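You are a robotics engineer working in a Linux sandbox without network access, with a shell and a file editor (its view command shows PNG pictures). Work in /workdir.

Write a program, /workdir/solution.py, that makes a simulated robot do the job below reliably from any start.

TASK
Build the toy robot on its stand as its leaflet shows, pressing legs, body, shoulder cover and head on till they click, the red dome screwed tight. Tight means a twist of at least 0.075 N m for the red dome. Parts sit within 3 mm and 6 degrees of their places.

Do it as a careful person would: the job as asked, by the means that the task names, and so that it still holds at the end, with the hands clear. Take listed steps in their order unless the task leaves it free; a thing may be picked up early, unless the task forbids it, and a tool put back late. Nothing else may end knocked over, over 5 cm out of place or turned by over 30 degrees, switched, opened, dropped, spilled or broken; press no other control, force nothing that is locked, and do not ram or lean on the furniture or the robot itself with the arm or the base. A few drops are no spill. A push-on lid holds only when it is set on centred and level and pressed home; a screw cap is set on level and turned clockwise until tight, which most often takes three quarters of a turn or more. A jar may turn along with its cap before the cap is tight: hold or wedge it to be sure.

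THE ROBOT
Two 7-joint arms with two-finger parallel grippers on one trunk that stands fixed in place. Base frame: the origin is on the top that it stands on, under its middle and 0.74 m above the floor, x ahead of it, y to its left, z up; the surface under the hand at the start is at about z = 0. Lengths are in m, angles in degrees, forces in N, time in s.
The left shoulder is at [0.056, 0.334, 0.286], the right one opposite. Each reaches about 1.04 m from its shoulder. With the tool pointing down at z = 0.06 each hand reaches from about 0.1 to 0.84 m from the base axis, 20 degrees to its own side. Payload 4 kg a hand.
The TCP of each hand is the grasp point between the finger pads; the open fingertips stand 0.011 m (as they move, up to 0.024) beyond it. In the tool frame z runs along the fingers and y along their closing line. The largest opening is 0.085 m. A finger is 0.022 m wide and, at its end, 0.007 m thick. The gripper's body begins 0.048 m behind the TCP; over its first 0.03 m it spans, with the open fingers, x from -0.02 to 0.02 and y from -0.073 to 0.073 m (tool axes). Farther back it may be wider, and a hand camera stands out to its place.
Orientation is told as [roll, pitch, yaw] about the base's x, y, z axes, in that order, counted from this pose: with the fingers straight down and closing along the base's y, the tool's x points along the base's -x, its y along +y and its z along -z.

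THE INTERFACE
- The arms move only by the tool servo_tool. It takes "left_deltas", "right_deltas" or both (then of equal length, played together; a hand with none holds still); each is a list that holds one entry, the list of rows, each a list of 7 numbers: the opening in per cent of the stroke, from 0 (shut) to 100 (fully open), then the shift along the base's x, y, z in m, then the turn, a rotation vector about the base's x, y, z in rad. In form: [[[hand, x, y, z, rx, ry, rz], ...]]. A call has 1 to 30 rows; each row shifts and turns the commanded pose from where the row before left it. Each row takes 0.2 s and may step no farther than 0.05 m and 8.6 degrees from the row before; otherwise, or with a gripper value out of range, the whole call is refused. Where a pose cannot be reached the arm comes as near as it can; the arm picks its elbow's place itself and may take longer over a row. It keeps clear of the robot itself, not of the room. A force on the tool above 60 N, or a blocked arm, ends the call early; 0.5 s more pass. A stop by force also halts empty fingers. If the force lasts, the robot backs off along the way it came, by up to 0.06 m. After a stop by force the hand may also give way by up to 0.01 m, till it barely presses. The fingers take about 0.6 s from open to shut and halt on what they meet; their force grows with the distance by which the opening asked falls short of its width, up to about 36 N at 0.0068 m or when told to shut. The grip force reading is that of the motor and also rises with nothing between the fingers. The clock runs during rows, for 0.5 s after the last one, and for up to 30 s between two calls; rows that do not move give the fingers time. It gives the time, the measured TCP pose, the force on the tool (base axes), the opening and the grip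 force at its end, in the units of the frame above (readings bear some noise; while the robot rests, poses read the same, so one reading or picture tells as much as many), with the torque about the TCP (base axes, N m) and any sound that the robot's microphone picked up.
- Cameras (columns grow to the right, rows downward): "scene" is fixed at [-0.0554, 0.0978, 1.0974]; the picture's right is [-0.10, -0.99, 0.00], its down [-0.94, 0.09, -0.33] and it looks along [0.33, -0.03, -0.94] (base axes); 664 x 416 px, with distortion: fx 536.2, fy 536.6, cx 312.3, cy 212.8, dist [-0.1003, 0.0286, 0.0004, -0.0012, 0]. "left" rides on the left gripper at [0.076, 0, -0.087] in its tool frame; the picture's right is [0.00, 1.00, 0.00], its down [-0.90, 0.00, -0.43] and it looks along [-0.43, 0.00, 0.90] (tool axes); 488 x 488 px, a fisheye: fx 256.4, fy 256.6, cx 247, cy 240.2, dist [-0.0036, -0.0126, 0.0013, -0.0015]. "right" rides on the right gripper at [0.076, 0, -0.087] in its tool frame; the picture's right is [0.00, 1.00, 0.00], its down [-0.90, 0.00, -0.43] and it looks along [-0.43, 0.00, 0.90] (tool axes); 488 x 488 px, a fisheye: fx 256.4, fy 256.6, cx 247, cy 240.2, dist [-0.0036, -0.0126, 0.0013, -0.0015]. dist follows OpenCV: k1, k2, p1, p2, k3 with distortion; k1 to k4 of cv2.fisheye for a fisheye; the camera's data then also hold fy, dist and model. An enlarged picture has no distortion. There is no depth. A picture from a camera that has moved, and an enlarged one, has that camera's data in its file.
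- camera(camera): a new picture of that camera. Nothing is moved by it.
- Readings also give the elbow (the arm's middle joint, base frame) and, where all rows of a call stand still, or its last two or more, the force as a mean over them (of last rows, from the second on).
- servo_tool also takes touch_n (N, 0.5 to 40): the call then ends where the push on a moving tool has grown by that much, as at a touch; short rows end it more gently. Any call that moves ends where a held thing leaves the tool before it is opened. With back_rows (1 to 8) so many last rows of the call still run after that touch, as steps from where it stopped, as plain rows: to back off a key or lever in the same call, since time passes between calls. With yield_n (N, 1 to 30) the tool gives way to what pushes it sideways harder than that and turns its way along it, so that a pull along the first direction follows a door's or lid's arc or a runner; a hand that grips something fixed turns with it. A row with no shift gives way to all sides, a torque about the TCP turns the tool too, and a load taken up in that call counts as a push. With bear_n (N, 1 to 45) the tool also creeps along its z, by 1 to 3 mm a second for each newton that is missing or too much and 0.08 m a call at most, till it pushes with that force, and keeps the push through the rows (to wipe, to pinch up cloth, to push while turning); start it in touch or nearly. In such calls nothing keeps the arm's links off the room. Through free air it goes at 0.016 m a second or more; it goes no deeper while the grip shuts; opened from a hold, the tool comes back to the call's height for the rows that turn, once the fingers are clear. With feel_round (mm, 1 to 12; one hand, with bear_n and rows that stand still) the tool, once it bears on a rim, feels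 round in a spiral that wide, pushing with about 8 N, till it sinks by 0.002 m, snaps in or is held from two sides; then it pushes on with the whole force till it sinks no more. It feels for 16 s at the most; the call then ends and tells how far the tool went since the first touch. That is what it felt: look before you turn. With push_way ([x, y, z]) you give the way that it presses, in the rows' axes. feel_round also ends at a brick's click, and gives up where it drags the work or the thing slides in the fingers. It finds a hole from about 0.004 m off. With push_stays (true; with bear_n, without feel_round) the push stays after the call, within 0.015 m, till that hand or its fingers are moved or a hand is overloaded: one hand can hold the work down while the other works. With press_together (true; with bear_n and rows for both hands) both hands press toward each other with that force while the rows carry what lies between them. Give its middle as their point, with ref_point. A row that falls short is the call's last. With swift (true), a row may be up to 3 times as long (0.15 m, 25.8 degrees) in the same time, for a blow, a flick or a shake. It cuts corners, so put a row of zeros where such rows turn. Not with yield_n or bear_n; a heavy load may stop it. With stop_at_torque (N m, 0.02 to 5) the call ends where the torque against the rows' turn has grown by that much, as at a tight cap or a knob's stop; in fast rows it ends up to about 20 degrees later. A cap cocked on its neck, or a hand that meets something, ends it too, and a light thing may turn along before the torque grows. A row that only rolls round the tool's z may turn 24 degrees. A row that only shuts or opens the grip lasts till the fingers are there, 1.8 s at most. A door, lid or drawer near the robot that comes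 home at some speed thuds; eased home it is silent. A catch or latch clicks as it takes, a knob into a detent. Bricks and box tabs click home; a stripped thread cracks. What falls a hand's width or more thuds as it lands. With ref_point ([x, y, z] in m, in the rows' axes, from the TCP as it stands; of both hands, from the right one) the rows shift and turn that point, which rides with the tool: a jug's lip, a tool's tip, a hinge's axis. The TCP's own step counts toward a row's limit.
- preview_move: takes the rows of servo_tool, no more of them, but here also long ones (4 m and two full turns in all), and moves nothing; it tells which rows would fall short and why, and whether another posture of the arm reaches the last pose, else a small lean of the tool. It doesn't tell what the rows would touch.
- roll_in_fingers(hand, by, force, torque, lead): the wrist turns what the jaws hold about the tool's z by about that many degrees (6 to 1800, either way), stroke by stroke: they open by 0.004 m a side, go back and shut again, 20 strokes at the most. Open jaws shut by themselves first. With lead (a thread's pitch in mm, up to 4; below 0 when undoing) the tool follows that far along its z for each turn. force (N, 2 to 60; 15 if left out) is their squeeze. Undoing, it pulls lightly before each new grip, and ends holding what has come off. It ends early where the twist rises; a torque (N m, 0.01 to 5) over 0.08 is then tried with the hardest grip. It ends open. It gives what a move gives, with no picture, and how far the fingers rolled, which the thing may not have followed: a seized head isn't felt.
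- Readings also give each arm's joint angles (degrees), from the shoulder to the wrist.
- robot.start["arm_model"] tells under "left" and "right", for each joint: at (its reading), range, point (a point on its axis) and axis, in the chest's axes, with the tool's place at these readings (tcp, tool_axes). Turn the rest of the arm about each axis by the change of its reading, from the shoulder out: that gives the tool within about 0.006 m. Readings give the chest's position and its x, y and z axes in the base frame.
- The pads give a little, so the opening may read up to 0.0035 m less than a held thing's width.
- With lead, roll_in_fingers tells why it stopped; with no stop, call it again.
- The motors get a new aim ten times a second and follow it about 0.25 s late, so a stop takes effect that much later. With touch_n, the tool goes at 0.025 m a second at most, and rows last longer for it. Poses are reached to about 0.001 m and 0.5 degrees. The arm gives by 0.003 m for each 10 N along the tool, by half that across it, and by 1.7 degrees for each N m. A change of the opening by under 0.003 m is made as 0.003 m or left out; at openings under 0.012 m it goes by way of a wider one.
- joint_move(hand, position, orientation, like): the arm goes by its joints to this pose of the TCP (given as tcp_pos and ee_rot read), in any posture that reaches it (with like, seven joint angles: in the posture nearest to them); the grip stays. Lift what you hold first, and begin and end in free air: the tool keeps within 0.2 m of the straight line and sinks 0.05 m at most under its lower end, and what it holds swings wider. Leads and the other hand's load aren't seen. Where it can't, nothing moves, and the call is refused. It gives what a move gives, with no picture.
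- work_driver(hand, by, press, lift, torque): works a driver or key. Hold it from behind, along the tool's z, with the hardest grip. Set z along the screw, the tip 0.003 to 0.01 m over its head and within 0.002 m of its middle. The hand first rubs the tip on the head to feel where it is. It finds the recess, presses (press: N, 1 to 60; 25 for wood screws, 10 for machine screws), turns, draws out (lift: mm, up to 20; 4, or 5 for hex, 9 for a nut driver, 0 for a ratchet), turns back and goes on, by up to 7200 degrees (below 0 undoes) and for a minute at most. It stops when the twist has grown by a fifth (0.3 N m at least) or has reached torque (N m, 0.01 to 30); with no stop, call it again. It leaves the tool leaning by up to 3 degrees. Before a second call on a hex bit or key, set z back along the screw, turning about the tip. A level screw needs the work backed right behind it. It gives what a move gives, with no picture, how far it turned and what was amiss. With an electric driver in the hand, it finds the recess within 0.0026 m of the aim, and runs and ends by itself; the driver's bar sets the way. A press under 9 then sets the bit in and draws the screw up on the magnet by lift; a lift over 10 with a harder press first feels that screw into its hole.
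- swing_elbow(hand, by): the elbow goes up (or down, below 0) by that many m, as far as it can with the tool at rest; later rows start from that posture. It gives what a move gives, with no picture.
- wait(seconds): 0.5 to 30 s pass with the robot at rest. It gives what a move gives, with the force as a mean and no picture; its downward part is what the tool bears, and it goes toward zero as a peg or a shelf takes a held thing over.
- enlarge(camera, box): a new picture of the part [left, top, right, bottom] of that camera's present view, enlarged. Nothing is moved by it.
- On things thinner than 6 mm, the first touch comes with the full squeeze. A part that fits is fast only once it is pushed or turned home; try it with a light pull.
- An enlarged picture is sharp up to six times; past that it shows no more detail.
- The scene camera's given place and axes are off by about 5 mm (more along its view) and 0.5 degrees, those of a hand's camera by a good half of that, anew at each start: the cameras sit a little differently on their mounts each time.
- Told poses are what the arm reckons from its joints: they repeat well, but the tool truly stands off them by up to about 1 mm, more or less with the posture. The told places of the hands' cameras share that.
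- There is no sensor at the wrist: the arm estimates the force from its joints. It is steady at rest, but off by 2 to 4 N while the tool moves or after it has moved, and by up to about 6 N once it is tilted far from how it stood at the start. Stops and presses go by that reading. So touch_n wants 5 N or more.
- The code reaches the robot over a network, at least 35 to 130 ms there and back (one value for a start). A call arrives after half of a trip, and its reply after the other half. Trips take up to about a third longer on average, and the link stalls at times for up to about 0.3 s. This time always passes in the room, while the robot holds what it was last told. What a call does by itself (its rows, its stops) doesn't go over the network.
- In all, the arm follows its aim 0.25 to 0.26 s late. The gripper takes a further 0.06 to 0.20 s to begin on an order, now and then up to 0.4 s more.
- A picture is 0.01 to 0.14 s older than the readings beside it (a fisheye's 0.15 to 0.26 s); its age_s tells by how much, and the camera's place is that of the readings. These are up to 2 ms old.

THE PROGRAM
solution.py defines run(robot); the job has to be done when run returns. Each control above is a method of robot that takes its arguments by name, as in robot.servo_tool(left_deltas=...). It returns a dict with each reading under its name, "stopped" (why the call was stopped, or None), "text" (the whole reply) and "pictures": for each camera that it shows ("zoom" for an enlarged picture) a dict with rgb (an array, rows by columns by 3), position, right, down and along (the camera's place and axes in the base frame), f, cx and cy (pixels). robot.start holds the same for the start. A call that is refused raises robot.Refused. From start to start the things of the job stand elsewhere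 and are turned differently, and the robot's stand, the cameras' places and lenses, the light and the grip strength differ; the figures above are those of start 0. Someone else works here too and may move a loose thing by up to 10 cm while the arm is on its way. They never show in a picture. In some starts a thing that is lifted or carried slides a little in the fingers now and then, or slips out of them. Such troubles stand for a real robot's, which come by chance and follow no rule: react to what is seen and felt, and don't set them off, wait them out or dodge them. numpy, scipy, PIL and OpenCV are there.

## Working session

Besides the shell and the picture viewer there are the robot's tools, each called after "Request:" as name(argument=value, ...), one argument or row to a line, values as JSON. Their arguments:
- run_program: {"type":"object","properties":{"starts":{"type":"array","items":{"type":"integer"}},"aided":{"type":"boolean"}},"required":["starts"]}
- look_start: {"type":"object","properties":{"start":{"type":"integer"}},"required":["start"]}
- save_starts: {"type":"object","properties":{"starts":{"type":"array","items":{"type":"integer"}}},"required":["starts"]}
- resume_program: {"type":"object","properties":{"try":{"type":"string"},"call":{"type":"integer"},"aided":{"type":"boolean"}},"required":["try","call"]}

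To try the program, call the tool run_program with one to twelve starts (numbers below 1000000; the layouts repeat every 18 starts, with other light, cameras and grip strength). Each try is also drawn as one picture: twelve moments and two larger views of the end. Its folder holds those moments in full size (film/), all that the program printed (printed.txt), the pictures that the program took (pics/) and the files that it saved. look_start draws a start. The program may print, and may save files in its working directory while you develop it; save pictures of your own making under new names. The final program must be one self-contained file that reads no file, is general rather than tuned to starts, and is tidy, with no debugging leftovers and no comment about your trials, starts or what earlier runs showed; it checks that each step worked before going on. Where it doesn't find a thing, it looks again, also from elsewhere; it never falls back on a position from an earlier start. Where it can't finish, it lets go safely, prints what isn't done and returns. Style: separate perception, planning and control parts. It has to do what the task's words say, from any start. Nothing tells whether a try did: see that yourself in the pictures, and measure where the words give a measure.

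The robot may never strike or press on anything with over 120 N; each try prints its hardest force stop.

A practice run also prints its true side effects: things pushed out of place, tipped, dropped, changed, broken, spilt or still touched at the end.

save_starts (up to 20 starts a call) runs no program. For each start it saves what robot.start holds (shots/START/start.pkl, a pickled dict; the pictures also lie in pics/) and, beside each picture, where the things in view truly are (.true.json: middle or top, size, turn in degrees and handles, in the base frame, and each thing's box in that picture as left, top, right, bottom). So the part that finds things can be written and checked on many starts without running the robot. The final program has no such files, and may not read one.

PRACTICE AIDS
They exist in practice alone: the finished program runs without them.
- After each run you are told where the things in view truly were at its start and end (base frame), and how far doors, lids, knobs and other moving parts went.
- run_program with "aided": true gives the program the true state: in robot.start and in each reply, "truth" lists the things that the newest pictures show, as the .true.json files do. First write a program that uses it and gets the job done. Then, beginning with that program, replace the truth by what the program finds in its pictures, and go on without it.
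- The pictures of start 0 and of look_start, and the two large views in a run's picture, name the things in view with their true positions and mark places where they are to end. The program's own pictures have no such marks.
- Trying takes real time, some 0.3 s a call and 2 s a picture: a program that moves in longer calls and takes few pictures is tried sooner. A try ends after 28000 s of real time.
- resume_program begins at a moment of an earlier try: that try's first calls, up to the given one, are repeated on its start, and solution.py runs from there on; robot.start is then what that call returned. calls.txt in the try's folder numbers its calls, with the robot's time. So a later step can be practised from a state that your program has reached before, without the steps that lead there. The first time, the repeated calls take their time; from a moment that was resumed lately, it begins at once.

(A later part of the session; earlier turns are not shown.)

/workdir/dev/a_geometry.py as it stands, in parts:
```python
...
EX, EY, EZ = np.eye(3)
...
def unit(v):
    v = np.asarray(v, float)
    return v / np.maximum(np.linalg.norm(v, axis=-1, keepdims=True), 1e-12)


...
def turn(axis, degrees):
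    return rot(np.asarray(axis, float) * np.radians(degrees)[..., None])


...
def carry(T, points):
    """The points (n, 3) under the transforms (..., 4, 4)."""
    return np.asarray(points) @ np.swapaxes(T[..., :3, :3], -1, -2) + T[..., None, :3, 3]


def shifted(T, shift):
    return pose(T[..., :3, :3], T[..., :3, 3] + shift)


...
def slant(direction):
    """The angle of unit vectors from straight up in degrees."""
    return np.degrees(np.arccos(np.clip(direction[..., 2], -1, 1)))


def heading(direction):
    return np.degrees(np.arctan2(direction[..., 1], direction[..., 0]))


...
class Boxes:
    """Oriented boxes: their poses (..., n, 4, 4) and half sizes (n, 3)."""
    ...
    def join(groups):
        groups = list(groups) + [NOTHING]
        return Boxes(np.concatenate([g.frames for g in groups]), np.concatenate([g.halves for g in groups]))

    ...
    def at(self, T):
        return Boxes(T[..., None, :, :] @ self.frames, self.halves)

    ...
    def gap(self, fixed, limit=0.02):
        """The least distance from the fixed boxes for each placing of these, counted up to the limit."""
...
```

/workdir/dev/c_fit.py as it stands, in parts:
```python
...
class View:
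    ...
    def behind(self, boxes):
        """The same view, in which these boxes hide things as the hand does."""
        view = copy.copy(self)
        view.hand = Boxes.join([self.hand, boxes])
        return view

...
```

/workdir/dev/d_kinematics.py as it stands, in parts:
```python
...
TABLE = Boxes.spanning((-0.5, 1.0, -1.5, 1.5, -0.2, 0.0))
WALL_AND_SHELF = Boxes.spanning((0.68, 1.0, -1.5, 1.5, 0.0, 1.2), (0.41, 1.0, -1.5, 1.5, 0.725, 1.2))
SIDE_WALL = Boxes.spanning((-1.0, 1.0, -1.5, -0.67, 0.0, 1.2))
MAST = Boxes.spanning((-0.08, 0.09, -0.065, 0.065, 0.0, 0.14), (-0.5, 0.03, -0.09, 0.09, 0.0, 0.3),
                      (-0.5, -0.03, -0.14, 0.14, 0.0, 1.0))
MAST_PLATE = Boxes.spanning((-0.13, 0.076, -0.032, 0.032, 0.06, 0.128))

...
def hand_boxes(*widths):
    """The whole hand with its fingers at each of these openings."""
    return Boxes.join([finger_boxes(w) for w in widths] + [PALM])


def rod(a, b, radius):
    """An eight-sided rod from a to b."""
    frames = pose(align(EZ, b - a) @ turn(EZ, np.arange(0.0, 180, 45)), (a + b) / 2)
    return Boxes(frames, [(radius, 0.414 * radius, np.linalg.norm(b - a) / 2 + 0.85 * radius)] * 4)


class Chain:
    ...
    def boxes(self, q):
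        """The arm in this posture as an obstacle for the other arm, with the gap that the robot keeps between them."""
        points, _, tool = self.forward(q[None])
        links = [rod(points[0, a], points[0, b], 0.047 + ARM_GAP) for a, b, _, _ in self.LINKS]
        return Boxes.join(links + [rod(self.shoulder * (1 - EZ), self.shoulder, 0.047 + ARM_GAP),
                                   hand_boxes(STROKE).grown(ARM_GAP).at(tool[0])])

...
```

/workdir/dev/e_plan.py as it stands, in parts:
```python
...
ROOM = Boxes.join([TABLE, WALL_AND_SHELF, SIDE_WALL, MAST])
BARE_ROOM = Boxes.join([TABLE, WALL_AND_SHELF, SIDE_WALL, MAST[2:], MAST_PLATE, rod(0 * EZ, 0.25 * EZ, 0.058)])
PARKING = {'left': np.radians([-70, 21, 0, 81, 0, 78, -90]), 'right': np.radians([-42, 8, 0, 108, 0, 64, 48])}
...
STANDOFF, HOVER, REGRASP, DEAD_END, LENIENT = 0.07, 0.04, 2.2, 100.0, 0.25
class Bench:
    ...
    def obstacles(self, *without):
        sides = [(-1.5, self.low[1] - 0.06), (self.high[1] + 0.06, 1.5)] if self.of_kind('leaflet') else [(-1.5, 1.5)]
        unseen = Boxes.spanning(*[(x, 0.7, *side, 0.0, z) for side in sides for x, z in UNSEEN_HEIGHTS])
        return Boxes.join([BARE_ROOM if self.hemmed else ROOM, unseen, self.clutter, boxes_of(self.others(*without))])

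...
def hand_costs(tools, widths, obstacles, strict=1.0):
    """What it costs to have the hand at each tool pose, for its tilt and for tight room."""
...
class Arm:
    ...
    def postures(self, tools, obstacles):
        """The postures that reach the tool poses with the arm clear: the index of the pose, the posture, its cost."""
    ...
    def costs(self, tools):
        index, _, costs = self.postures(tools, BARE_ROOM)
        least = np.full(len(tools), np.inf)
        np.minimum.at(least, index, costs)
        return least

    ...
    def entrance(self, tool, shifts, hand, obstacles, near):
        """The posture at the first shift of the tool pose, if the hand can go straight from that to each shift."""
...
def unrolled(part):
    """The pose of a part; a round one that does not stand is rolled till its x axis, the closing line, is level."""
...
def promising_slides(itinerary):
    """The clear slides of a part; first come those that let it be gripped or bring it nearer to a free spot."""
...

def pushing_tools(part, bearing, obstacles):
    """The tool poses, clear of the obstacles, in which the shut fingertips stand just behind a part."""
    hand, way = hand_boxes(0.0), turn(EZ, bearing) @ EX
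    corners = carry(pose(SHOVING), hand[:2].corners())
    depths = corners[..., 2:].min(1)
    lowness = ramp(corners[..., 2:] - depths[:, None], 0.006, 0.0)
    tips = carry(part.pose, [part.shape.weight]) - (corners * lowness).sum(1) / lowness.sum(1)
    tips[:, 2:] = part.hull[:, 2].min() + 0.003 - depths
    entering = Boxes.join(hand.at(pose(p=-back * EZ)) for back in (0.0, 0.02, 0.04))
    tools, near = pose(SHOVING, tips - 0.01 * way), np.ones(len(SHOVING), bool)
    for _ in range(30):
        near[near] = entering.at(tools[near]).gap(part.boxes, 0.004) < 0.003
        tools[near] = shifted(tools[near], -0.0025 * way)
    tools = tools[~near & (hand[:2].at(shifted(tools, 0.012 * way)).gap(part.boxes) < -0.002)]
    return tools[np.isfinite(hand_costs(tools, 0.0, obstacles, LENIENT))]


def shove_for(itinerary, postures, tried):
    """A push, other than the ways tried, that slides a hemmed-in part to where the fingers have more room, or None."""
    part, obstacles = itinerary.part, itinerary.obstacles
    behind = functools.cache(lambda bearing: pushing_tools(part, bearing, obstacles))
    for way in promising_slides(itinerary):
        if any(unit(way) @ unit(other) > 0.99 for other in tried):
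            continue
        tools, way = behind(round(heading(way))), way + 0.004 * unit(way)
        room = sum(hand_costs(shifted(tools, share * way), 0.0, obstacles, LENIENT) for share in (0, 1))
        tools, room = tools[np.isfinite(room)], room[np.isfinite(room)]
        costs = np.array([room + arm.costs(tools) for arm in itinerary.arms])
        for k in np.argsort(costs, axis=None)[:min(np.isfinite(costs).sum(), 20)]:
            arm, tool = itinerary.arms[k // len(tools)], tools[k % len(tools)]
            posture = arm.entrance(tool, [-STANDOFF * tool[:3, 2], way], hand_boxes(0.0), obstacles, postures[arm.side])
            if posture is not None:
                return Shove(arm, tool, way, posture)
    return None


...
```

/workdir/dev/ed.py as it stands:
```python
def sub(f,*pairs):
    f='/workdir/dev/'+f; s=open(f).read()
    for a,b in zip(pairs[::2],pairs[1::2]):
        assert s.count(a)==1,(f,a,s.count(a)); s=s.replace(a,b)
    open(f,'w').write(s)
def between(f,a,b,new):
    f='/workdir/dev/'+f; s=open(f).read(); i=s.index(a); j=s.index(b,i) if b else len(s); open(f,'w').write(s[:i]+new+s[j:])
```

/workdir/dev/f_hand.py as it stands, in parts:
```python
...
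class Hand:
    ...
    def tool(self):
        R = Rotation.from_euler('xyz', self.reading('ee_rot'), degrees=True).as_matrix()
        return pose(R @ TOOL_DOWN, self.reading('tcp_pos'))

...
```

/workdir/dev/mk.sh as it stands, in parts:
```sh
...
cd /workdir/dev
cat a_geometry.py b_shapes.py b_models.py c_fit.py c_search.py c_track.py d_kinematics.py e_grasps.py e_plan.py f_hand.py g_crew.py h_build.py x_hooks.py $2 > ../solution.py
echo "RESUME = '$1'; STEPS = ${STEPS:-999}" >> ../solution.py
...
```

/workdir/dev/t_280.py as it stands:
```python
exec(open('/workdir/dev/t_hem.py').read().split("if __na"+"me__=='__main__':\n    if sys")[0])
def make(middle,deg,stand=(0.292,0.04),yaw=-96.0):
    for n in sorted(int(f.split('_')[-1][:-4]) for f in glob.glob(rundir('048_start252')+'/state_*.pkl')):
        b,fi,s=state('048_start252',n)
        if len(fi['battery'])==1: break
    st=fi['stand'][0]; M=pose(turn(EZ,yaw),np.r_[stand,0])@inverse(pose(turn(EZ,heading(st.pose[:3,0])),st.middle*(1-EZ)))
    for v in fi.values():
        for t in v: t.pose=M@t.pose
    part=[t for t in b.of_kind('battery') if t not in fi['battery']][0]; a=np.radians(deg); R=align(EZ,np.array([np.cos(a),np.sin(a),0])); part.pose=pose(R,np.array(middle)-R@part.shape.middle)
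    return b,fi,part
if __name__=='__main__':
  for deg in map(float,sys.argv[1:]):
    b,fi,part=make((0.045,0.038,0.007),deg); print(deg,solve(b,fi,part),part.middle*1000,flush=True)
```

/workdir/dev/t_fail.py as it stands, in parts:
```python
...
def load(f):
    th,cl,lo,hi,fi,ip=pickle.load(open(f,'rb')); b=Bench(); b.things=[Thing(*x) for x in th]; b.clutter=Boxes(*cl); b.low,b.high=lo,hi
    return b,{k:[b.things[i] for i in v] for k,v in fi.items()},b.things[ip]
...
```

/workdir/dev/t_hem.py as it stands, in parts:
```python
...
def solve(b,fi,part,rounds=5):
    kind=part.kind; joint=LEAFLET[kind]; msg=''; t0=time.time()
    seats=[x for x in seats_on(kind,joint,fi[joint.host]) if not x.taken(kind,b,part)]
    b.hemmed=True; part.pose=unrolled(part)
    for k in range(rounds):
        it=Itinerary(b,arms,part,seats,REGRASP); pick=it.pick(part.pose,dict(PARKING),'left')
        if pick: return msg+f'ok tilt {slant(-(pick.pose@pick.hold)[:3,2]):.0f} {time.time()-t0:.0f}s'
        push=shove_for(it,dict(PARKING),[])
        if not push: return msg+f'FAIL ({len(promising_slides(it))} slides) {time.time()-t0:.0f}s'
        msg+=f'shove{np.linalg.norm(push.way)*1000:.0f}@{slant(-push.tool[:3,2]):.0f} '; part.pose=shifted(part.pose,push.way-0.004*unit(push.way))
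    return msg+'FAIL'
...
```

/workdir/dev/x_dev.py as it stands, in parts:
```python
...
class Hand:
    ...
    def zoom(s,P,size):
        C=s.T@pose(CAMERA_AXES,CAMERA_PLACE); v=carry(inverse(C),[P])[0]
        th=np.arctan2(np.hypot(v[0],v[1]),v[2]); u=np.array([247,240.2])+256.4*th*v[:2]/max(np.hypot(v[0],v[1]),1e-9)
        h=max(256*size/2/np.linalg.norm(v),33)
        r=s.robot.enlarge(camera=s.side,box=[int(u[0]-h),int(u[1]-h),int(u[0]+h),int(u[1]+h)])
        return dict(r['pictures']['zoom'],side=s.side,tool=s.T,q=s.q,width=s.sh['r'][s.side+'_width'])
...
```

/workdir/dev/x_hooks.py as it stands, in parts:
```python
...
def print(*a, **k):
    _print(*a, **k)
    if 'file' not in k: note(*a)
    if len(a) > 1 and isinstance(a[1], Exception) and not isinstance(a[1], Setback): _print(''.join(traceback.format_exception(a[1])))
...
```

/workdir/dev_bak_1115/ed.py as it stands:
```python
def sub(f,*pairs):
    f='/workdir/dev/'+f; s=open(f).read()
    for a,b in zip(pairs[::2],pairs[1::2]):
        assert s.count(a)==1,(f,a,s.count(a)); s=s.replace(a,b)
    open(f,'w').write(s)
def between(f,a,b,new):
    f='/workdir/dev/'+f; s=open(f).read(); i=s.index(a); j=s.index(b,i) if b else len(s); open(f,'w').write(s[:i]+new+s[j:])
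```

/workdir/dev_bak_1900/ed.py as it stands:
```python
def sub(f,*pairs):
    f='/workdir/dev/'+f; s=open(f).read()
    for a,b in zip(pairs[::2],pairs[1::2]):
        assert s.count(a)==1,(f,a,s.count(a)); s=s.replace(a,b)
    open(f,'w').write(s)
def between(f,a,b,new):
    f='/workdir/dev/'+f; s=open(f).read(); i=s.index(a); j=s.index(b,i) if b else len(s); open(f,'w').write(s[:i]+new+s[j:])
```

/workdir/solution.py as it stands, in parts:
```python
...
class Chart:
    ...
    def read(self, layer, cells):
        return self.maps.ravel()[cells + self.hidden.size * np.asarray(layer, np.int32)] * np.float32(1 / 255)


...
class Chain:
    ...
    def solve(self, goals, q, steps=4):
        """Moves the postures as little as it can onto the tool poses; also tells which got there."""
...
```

View /workdir/pics/m.png

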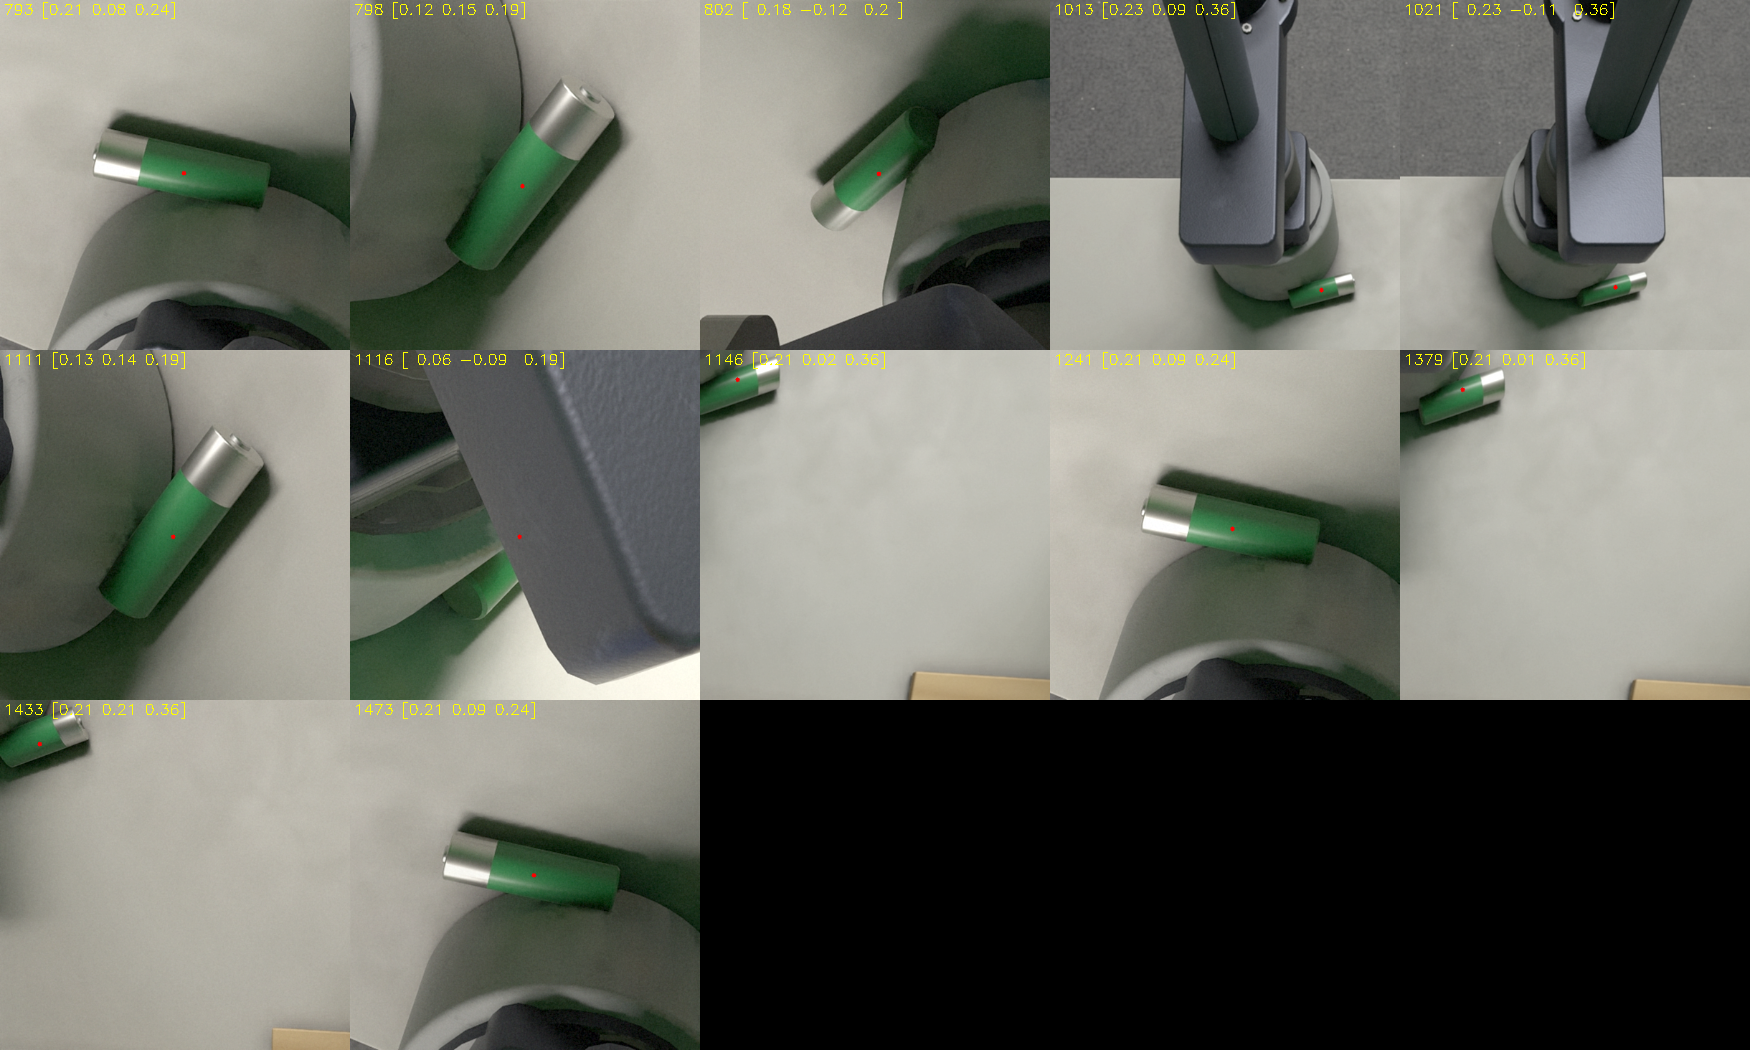

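```bash
cd /workdir/dev; cat ../runs/052_start0/solution.py; python3 - <<'EOF'
import glob,os,cv2,numpy as np,json
d='/workdir/runs/054_start280'
C=[l.split() for l in open(d+'/calls.txt') if l.split()[0].isdigit()]; E=[int(c[0]) for c in C if c[3]=='enlarge']
zs=sorted(glob.glob(d+'/pics/*zoom.png'),key=lambda p:int(os.path.basename(p).split('_')[0])); ims=[]
for n,f in zip(E,zs):
  if n in (793,798,802,1013,1021,1116):
    j=json.load(open(f[:-3]+'json')); R=np.array([j['right'],j['down'],j['along']]); im=cv2.imread(f); s=500/im.shape[0]; im=np.uint8(255*(cv2.resize(im,(500,500))/255)**0.6)
    def pr(P): v=(np.array(P,float)-j['position'])@R.T; return np.int32((v[:,:2]/v[:,2:]*j['f']+[j['cx'],j['cy']])*s)
    a=np.linspace(0,6.28,40)
    for r,z,c in ((.046,0,(0,255,0)),(.046,.06,(255,255,0))): cv2.polylines(im,[pr(np.c_[r*np.cos(a),r*np.sin(a),0*a+z])],True,c,1)
    for z,c in ((.128,(0,255,255)),(.09,(0,0,255))): cv2.polylines(im,[pr([(.076,.032,z),(.076,-.032,z),(-.05,-.032,z),(-.05,.032,z)])],True,c,1)
    ims.append(im)
cv2.imwrite('/workdir/pics/m.png',np.vstack([np.hstack(ims[k:k+3]) for k in range(0,len(ims),3)]))
EOF
(python3 t_280.py 106 > /tmp/a.txt 2>&1 &  python3 -c "
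exec(open('t_280.py').read().split(\"if __name__=='__main__':\n  for deg\")[0])
b,fi,part=make((0.041,0.058,0.007),77); print(solve(b,fi,part),part.middle*1000)" > /tmp/b.txt 2>&1; wait); cat /tmp/a.txt /tmp/b.txt
```

```text
import numpy as np
def run(robot):
    p=np.array(robot.start['right_tcp_pos'])
    for yaw in (0,90):
        for name,start,step in (('x',(0.17,0.0,0.03),(-0.01,0,0)),('y',(0.05,-0.17,0.03),(0,0.01,0)),('y2',(0.11,-0.12,0.03),(0,0.012,0))):
            rows=[[0,*(np.array(start)+(0,0,0.2)-p),0,0,np.radians(yaw)],[0,0,0,-0.2,0,0,0]]+[[0,*step,0,0,0]]*11
            r=robot.preview_move(right_deltas=[[[float(v) for v in x] for x in rows]])
            print(yaw,name,start,r['text'][:420].replace('\n',' '))
    raise SystemError('probe only')
106.0 FAIL (30 slides) 30s [45. 38.  7.]
FAIL (30 slides) 28s [41. 58.  7.]
```

View /workdir/pics/m.png

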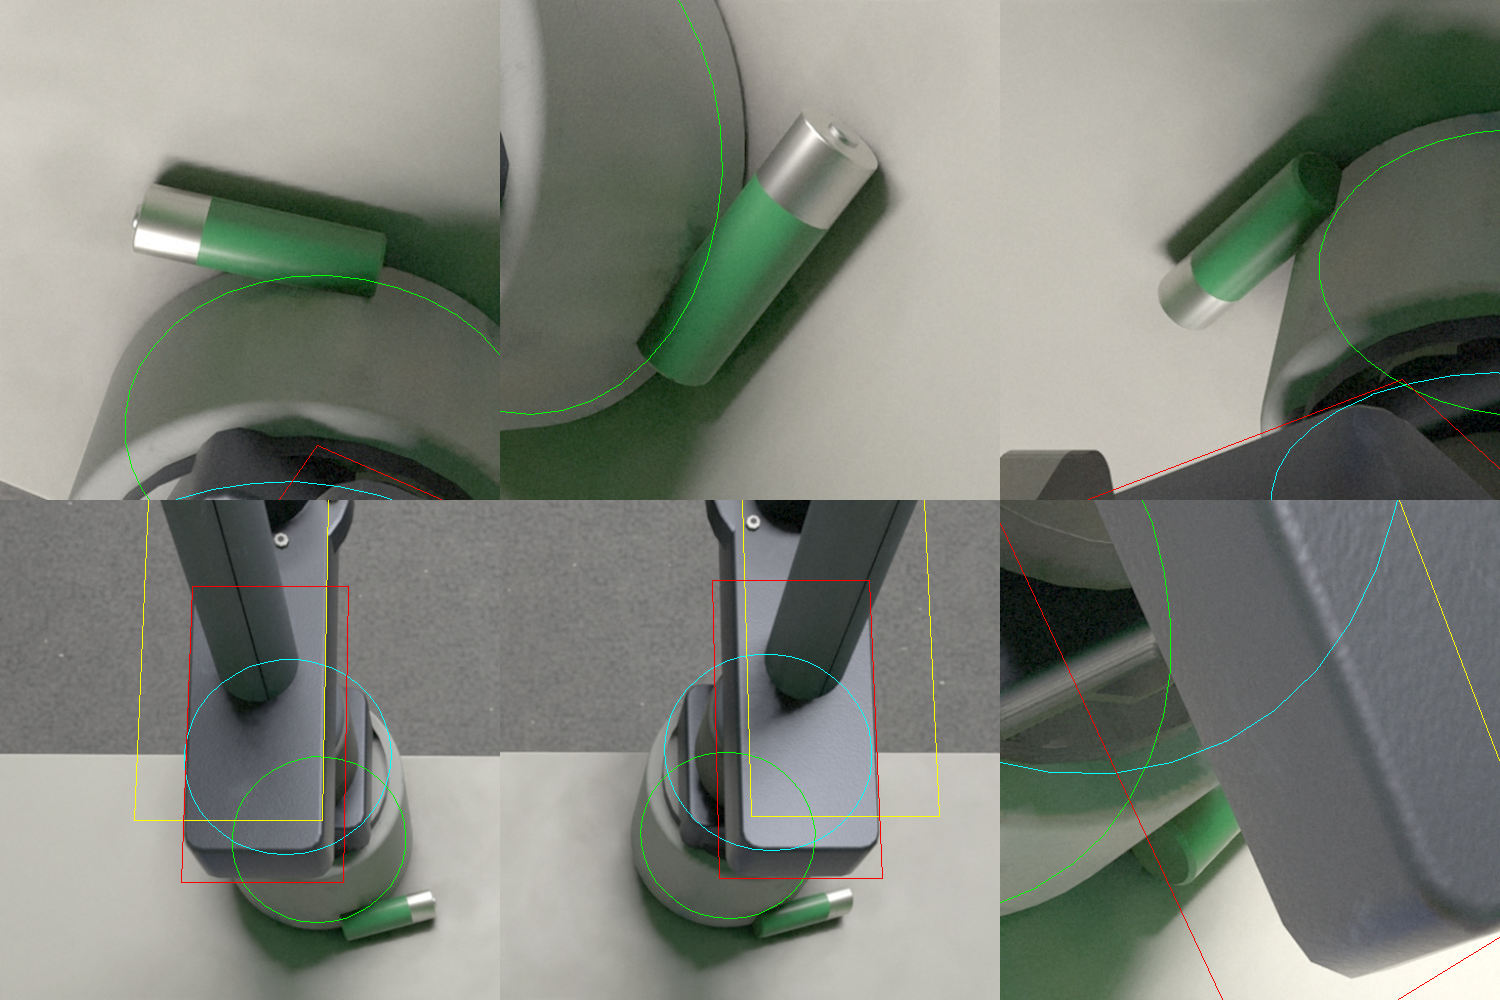

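```bash
cd /workdir/dev; python3 - <<'EOF'
exec(open('ed.py').read())
sub('e_plan.py','''def pushing_tools(part, bearing, obstacles):
    """The tool poses, clear of the obstacles, in which the shut fingertips stand just behind a part."""
    hand, way = hand_boxes(0.0), turn(EZ, bearing) @ EX
''','''def pushing_tools(part, bearing, end, obstacles):
    """The clear tool poses with the shut fingertips just behind the middle (0) or an end (-1, 1) of a part."""
    hand, way, centre = hand_boxes(0.0), turn(EZ, bearing) @ EX, carry(part.pose, [part.shape.weight])
    across = end * np.cross(EZ, way)
    aim = centre + 0.8 * ((part.hull - centre) @ across).max() * across
''','''    tips = carry(part.pose, [part.shape.weight]) - (corners''','''    tips = aim - (corners''',
'''    behind = functools.cache(lambda bearing: pushing_tools(part, bearing, obstacles))
    for way in promising_slides(itinerary):
        if any(unit(way) @ unit(other) > 0.99 for other in tried):
            continue
        tools, way = behind(round(heading(way))), way + 0.004 * unit(way)
''','''    behind = functools.cache(lambda bearing, end: pushing_tools(part, bearing, end, obstacles))
    for way, end in itertools.product(promising_slides(itinerary), (0, -1, 1)):
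        if any(unit(way) @ unit(other) > 0.99 for other in tried):
            continue
        tools, way = behind(round(heading(way)), end), way + 0.004 * unit(way)
''')
sub('d_kinematics.py','0.06, 0.128))','0.07, 0.112))')
sub('t_hem.py',"msg+=f'shove{np.linalg.norm(push.way)*1000:.0f}@{slant(-push.tool[:3,2]):.0f} '","msg+=f'shove{np.linalg.norm(push.way)*1000:.0f}>{heading(push.way):.0f}@{slant(-push.tool[:3,2]):.0f} {push.arm.side} {push.tool[:3,3]*1000} '")
EOF
cat > t_270.py <<'EOF'
exec(open('t_280.py').read().split("if __name__=='__main__':\n  for deg")[0])
b,fi,part=make((0.041,0.058,0.007),77); print(solve(b,fi,part),part.middle*1000)
EOF
(python3 t_280.py 106 > /tmp/a.txt 2>&1 &  python3 t_270.py > /tmp/b.txt 2>&1; wait); cat /tmp/a.txt /tmp/b.txt
```

```text
106.0 FAIL (30 slides) 33s [45. 38.  7.]
shove64>0@40 right [26.9 85.2 29.9] ok tilt 15 19s [101.  58.   7.]
```

```bash
cd /workdir/dev; cat > t_hem4.py <<'EOF'
exec(open('t_280.py').read().split("if __name__=='__main__':\n  for deg")[0])
b,fi,part=make((0.045,0.038,0.007),106); b.hemmed=True; part.pose=unrolled(part); ob=b.obstacles(part)
if len(sys.argv)>1: BARE_ROOM=Boxes.join([TABLE, WALL_AND_SHELF, SIDE_WALL, MAST[2:], MAST_PLATE, rod(0 * EZ, 0.25 * EZ, float(sys.argv[1]))]); ob=b.obstacles(part)
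for bearing in (300,320,340,0,20,40,60,80,100,120):
  for end in (0,1,-1):
    T=pushing_tools(part,bearing,end,ob); u=turn(EZ,float(bearing))@EX; row=[]
    if not len(T): continue
    for L in (0.024,0.064):
        ok=T[np.isfinite(hand_costs(shifted(T,L*u),0.0,ob,LENIENT))] if len(T) else T
        row+=[len(ok)]
        for arm in arms:
            c=arm.costs(ok) if len(ok) else np.zeros(0); f=ok[np.argsort(c)[:np.isfinite(c).sum()]]
            row+=[f"{len(arm.chain.postures(ok)[0]) if len(ok) else 0}/{len(f)}/{sum(arm.entrance(t,[-STANDOFF*t[:3,2],L*u],hand_boxes(0.0),ob,PARKING[arm.side]) is not None for t in f[:6])}"]
    tr=part.shape.boxes.at(shifted(part.pose,np.linspace(0,1,7)[:,None]*0.06*u+0.003*EZ)).gap(ob,0.001)
    print(bearing,end,len(T),row,f'track {tr[0]*1000:.1f} {tr.min()*1000:.1f}',flush=True)
EOF
(python3 t_hem4.py > /tmp/a.txt 2>&1 &  python3 t_hem4.py 0.052 > /tmp/b.txt 2>&1; wait); cat /tmp/a.txt; echo; cat /tmp/b.txt
```

```text
300 0 7 [0, '0/0/0', '0/0/0', 0, '0/0/0', '0/0/0'] track -15.6 -15.6
300 1 58 [0, '0/0/0', '0/0/0', 0, '0/0/0', '0/0/0'] track -15.6 -15.6
320 1 9 [0, '0/0/0', '0/0/0', 2, '0/0/0', '22/0/0'] track -15.6 -15.6
120 -1 1 [0, '0/0/0', '0/0/0', 0, '0/0/0', '0/0/0'] track -15.6 -15.6

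300 0 30 [0, '0/0/0', '0/0/0', 0, '0/0/0', '0/0/0'] track -9.2 -9.2
300 1 67 [32, '0/0/0', '427/13/6', 0, '0/0/0', '0/0/0'] track -9.2 -9.2
320 1 35 [19, '0/0/0', '253/5/5', 19, '17/1/0', '248/4/3'] track -9.2 -9.2
120 -1 5 [0, '0/0/0', '0/0/0', 1, '10/1/0', '14/1/0'] track -9.2 -9.2
```

```bash
cd /workdir/dev; python3 - <<'EOF'
exec(open('ed.py').read())
sub('e_plan.py','0.25 * EZ, 0.058)','0.25 * EZ, 0.052)')
EOF
cat > t_mast2.py <<'EOF'
exec(open('t_280.py').read().split("if __name__=='__main__':\n  for deg")[0])
for k in map(int,sys.argv[1:]):
    rng=np.random.default_rng(k); bear=rng.uniform(-70,70); s=rng.uniform(-0.024,0.024); u=turn(EZ,bear)@EX; t=np.cross(EZ,u)
    m=0.056*u+s*t+0.007*EZ; b,fi,part=make(m,bear+90); print(k,(m*1000).round(),round(bear+90),solve(b,fi,part),part.middle*1000,flush=True)
EOF
((python3 t_280.py 106; timeout 120 python3 t_mast2.py 1 2 3) > /tmp/a.txt 2>&1 &  (python3 t_270.py; timeout 130 python3 t_mast2.py 4 5 6 7) > /tmp/b.txt 2>&1; wait); cat /tmp/a.txt /tmp/b.txt
```

```text
106.0 shove24>-40@36 right [28.2 78.7 29. ] shove64>-40@36 right [43.5 65.8 29. ] ok tilt 15 42s [106.3 -13.4   7. ]
1 [55. 23.  7.] 92 shove64>-40@49 right [47.4 69.2 28.1] ok tilt 30 20s [101.3 -15.3   7. ]
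2 [ 41. -39.   7.] 57 FAIL (28 slides) 31s [ 41.4 -38.9   7. ]
3 [ 19. -54.   7.] 32 FAIL (26 slides) 29s [ 19.  -54.2   7. ]
ok tilt 15 3s [41. 58.  7.]
4 [26. 50.  7.] 152 FAIL (26 slides) 29s [25.8 49.7  7. ]
5 [31. 49.  7.] 133 shove64>-20@49 right [11.  84.3 28.1] ok tilt 30 20s [87.5 28.3  7. ]
6 [56. -2.  7.] 95 FAIL (27 slides) 30s [56.5 -2.3  7. ]
7 [48. 35.  7.] 108 shove64>-40@49 right [36.  80.3 28.1] shove64>60@40 left [ 83.6 -35.3  29.9] ok tilt 0 43s [123.6  48.4   7. ]
```

```bash
cd /workdir/dev; awk '{print $4,$5,$6,$7}' ../runs/054_start278/calls.txt | sort | uniq -c; python3 - <<'EOF'
C=[l.split() for l in open('/workdir/runs/054_start278/calls.txt') if l.split()[0].isdigit()]
# joint moves with long gaps
s=''.join(c[3][0] if c[3]!='servo_tool' else 's' for c in C)
import re
for m in re.finditer(r'j{3,}|s{14,}',s): print(m.start()+1,C[m.start()][1],m.group(0),s[m.end():m.end()+14])
EOF
```

```text
    435 enlarge   
    295 joint_move   
      3 roll_in_fingers   
    703 servo_tool   
    351 wait   
122 191.4 jjjj wejjjwejjjsjwe
128 203.3 jjj wejjjsjwejwejs
133 217.8 jjj sjwejwejswessw
293 489.4 jjj weswesssssjjwe
519 826.7 sssssssssssssss jweswesswesswe
722 1080.9 jjj wejjwejswesswe
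927 1384.9 jjjj weswesswesswes
980 1485.9 jjjjjjj swessweswessss
1005 1528.9 jjj weswesssssjwej
1025 1575.2 jjjjjj swessweswessss
1075 1661.2 jjj wejjswessweswe
1157 1803.1 jjj sjjjsssssssjwe
1161 1812.0 jjj sssssssjwejjwe
1178 1853.5 jjjjjjj swessweswessss
1241 1956.5 jjjj weswesswesswes
1468 2271.5 jjjj wejjwejjjjjswe
1478 2294.2 jjjjj swessweswessss
1501 2326.2 jjj weswesssssjwej
1521 2369.8 jjjjj swessweswessss
1611 2586.7 jjj wejjwejjswessw
1708 2738.2 jjjj weswesswesswes
1754 2820.4 jjj wesjjwejjjjwes
1764 2842.6 jjjj wesjjwejjwesjw
```

View /workdir/runs/054_start278/film.png

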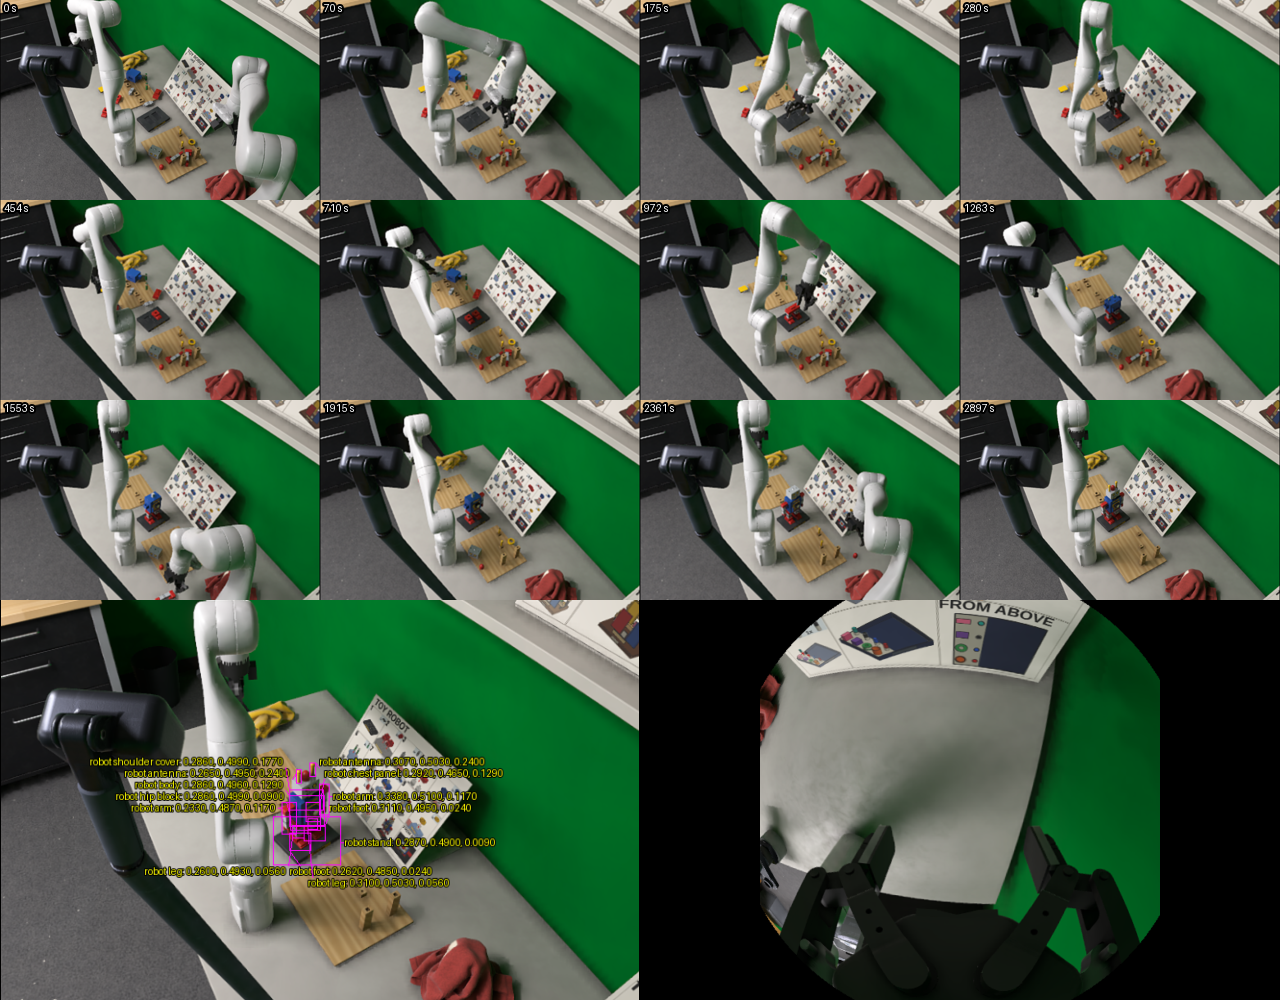

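```bash
cd /workdir/dev; python3 final.py; cp ../solution.py ../final_v4.py; diff ../final_v3.py ../final_v4.py; python3 -c "compile(open('/workdir/solution.py').read(),'s','exec')"
```

```text
ONCE ['_eye', '__getitem__']
2971 lines
1289c1289
< MAST_PLATE = Boxes.spanning((-0.13, 0.076, -0.032, 0.032, 0.06, 0.128))
---
> MAST_PLATE = Boxes.spanning((-0.13, 0.076, -0.032, 0.032, 0.07, 0.112))
1623c1623
< BARE_ROOM = Boxes.join([TABLE, WALL_AND_SHELF, SIDE_WALL, MAST[2:], MAST_PLATE, rod(0 * EZ, 0.25 * EZ, 0.058)])
---
> BARE_ROOM = Boxes.join([TABLE, WALL_AND_SHELF, SIDE_WALL, MAST[2:], MAST_PLATE, rod(0 * EZ, 0.25 * EZ, 0.052)])
2061,2063c2061,2065
< def pushing_tools(part, bearing, obstacles):
<     """The tool poses, clear of the obstacles, in which the shut fingertips stand just behind a part."""
<     hand, way = hand_boxes(0.0), turn(EZ, bearing) @ EX
---
> def pushing_tools(part, bearing, end, obstacles):
>     """The clear tool poses with the shut fingertips just behind the middle (0) or an end (-1, 1) of a part."""
>     hand, way, centre = hand_boxes(0.0), turn(EZ, bearing) @ EX, carry(part.pose, [part.shape.weight])
>     across = end * np.cross(EZ, way)
>     aim = centre + 0.8 * ((part.hull - centre) @ across).max() * across
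2067c2069
<     tips = carry(part.pose, [part.shape.weight]) - (corners * lowness).sum(1) / lowness.sum(1)
---
>     tips = aim - (corners * lowness).sum(1) / lowness.sum(1)
2081,2082c2083,2084
<     behind = functools.cache(lambda bearing: pushing_tools(part, bearing, obstacles))
<     for way in promising_slides(itinerary):
---
>     behind = functools.cache(lambda bearing, end: pushing_tools(part, bearing, end, obstacles))
>     for way, end in itertools.product(promising_slides(itinerary), (0, -1, 1)):
2085c2087
<         tools, way = behind(round(heading(way))), way + 0.004 * unit(way)
---
>         tools, way = behind(round(heading(way)), end), way + 0.004 * unit(way)
```

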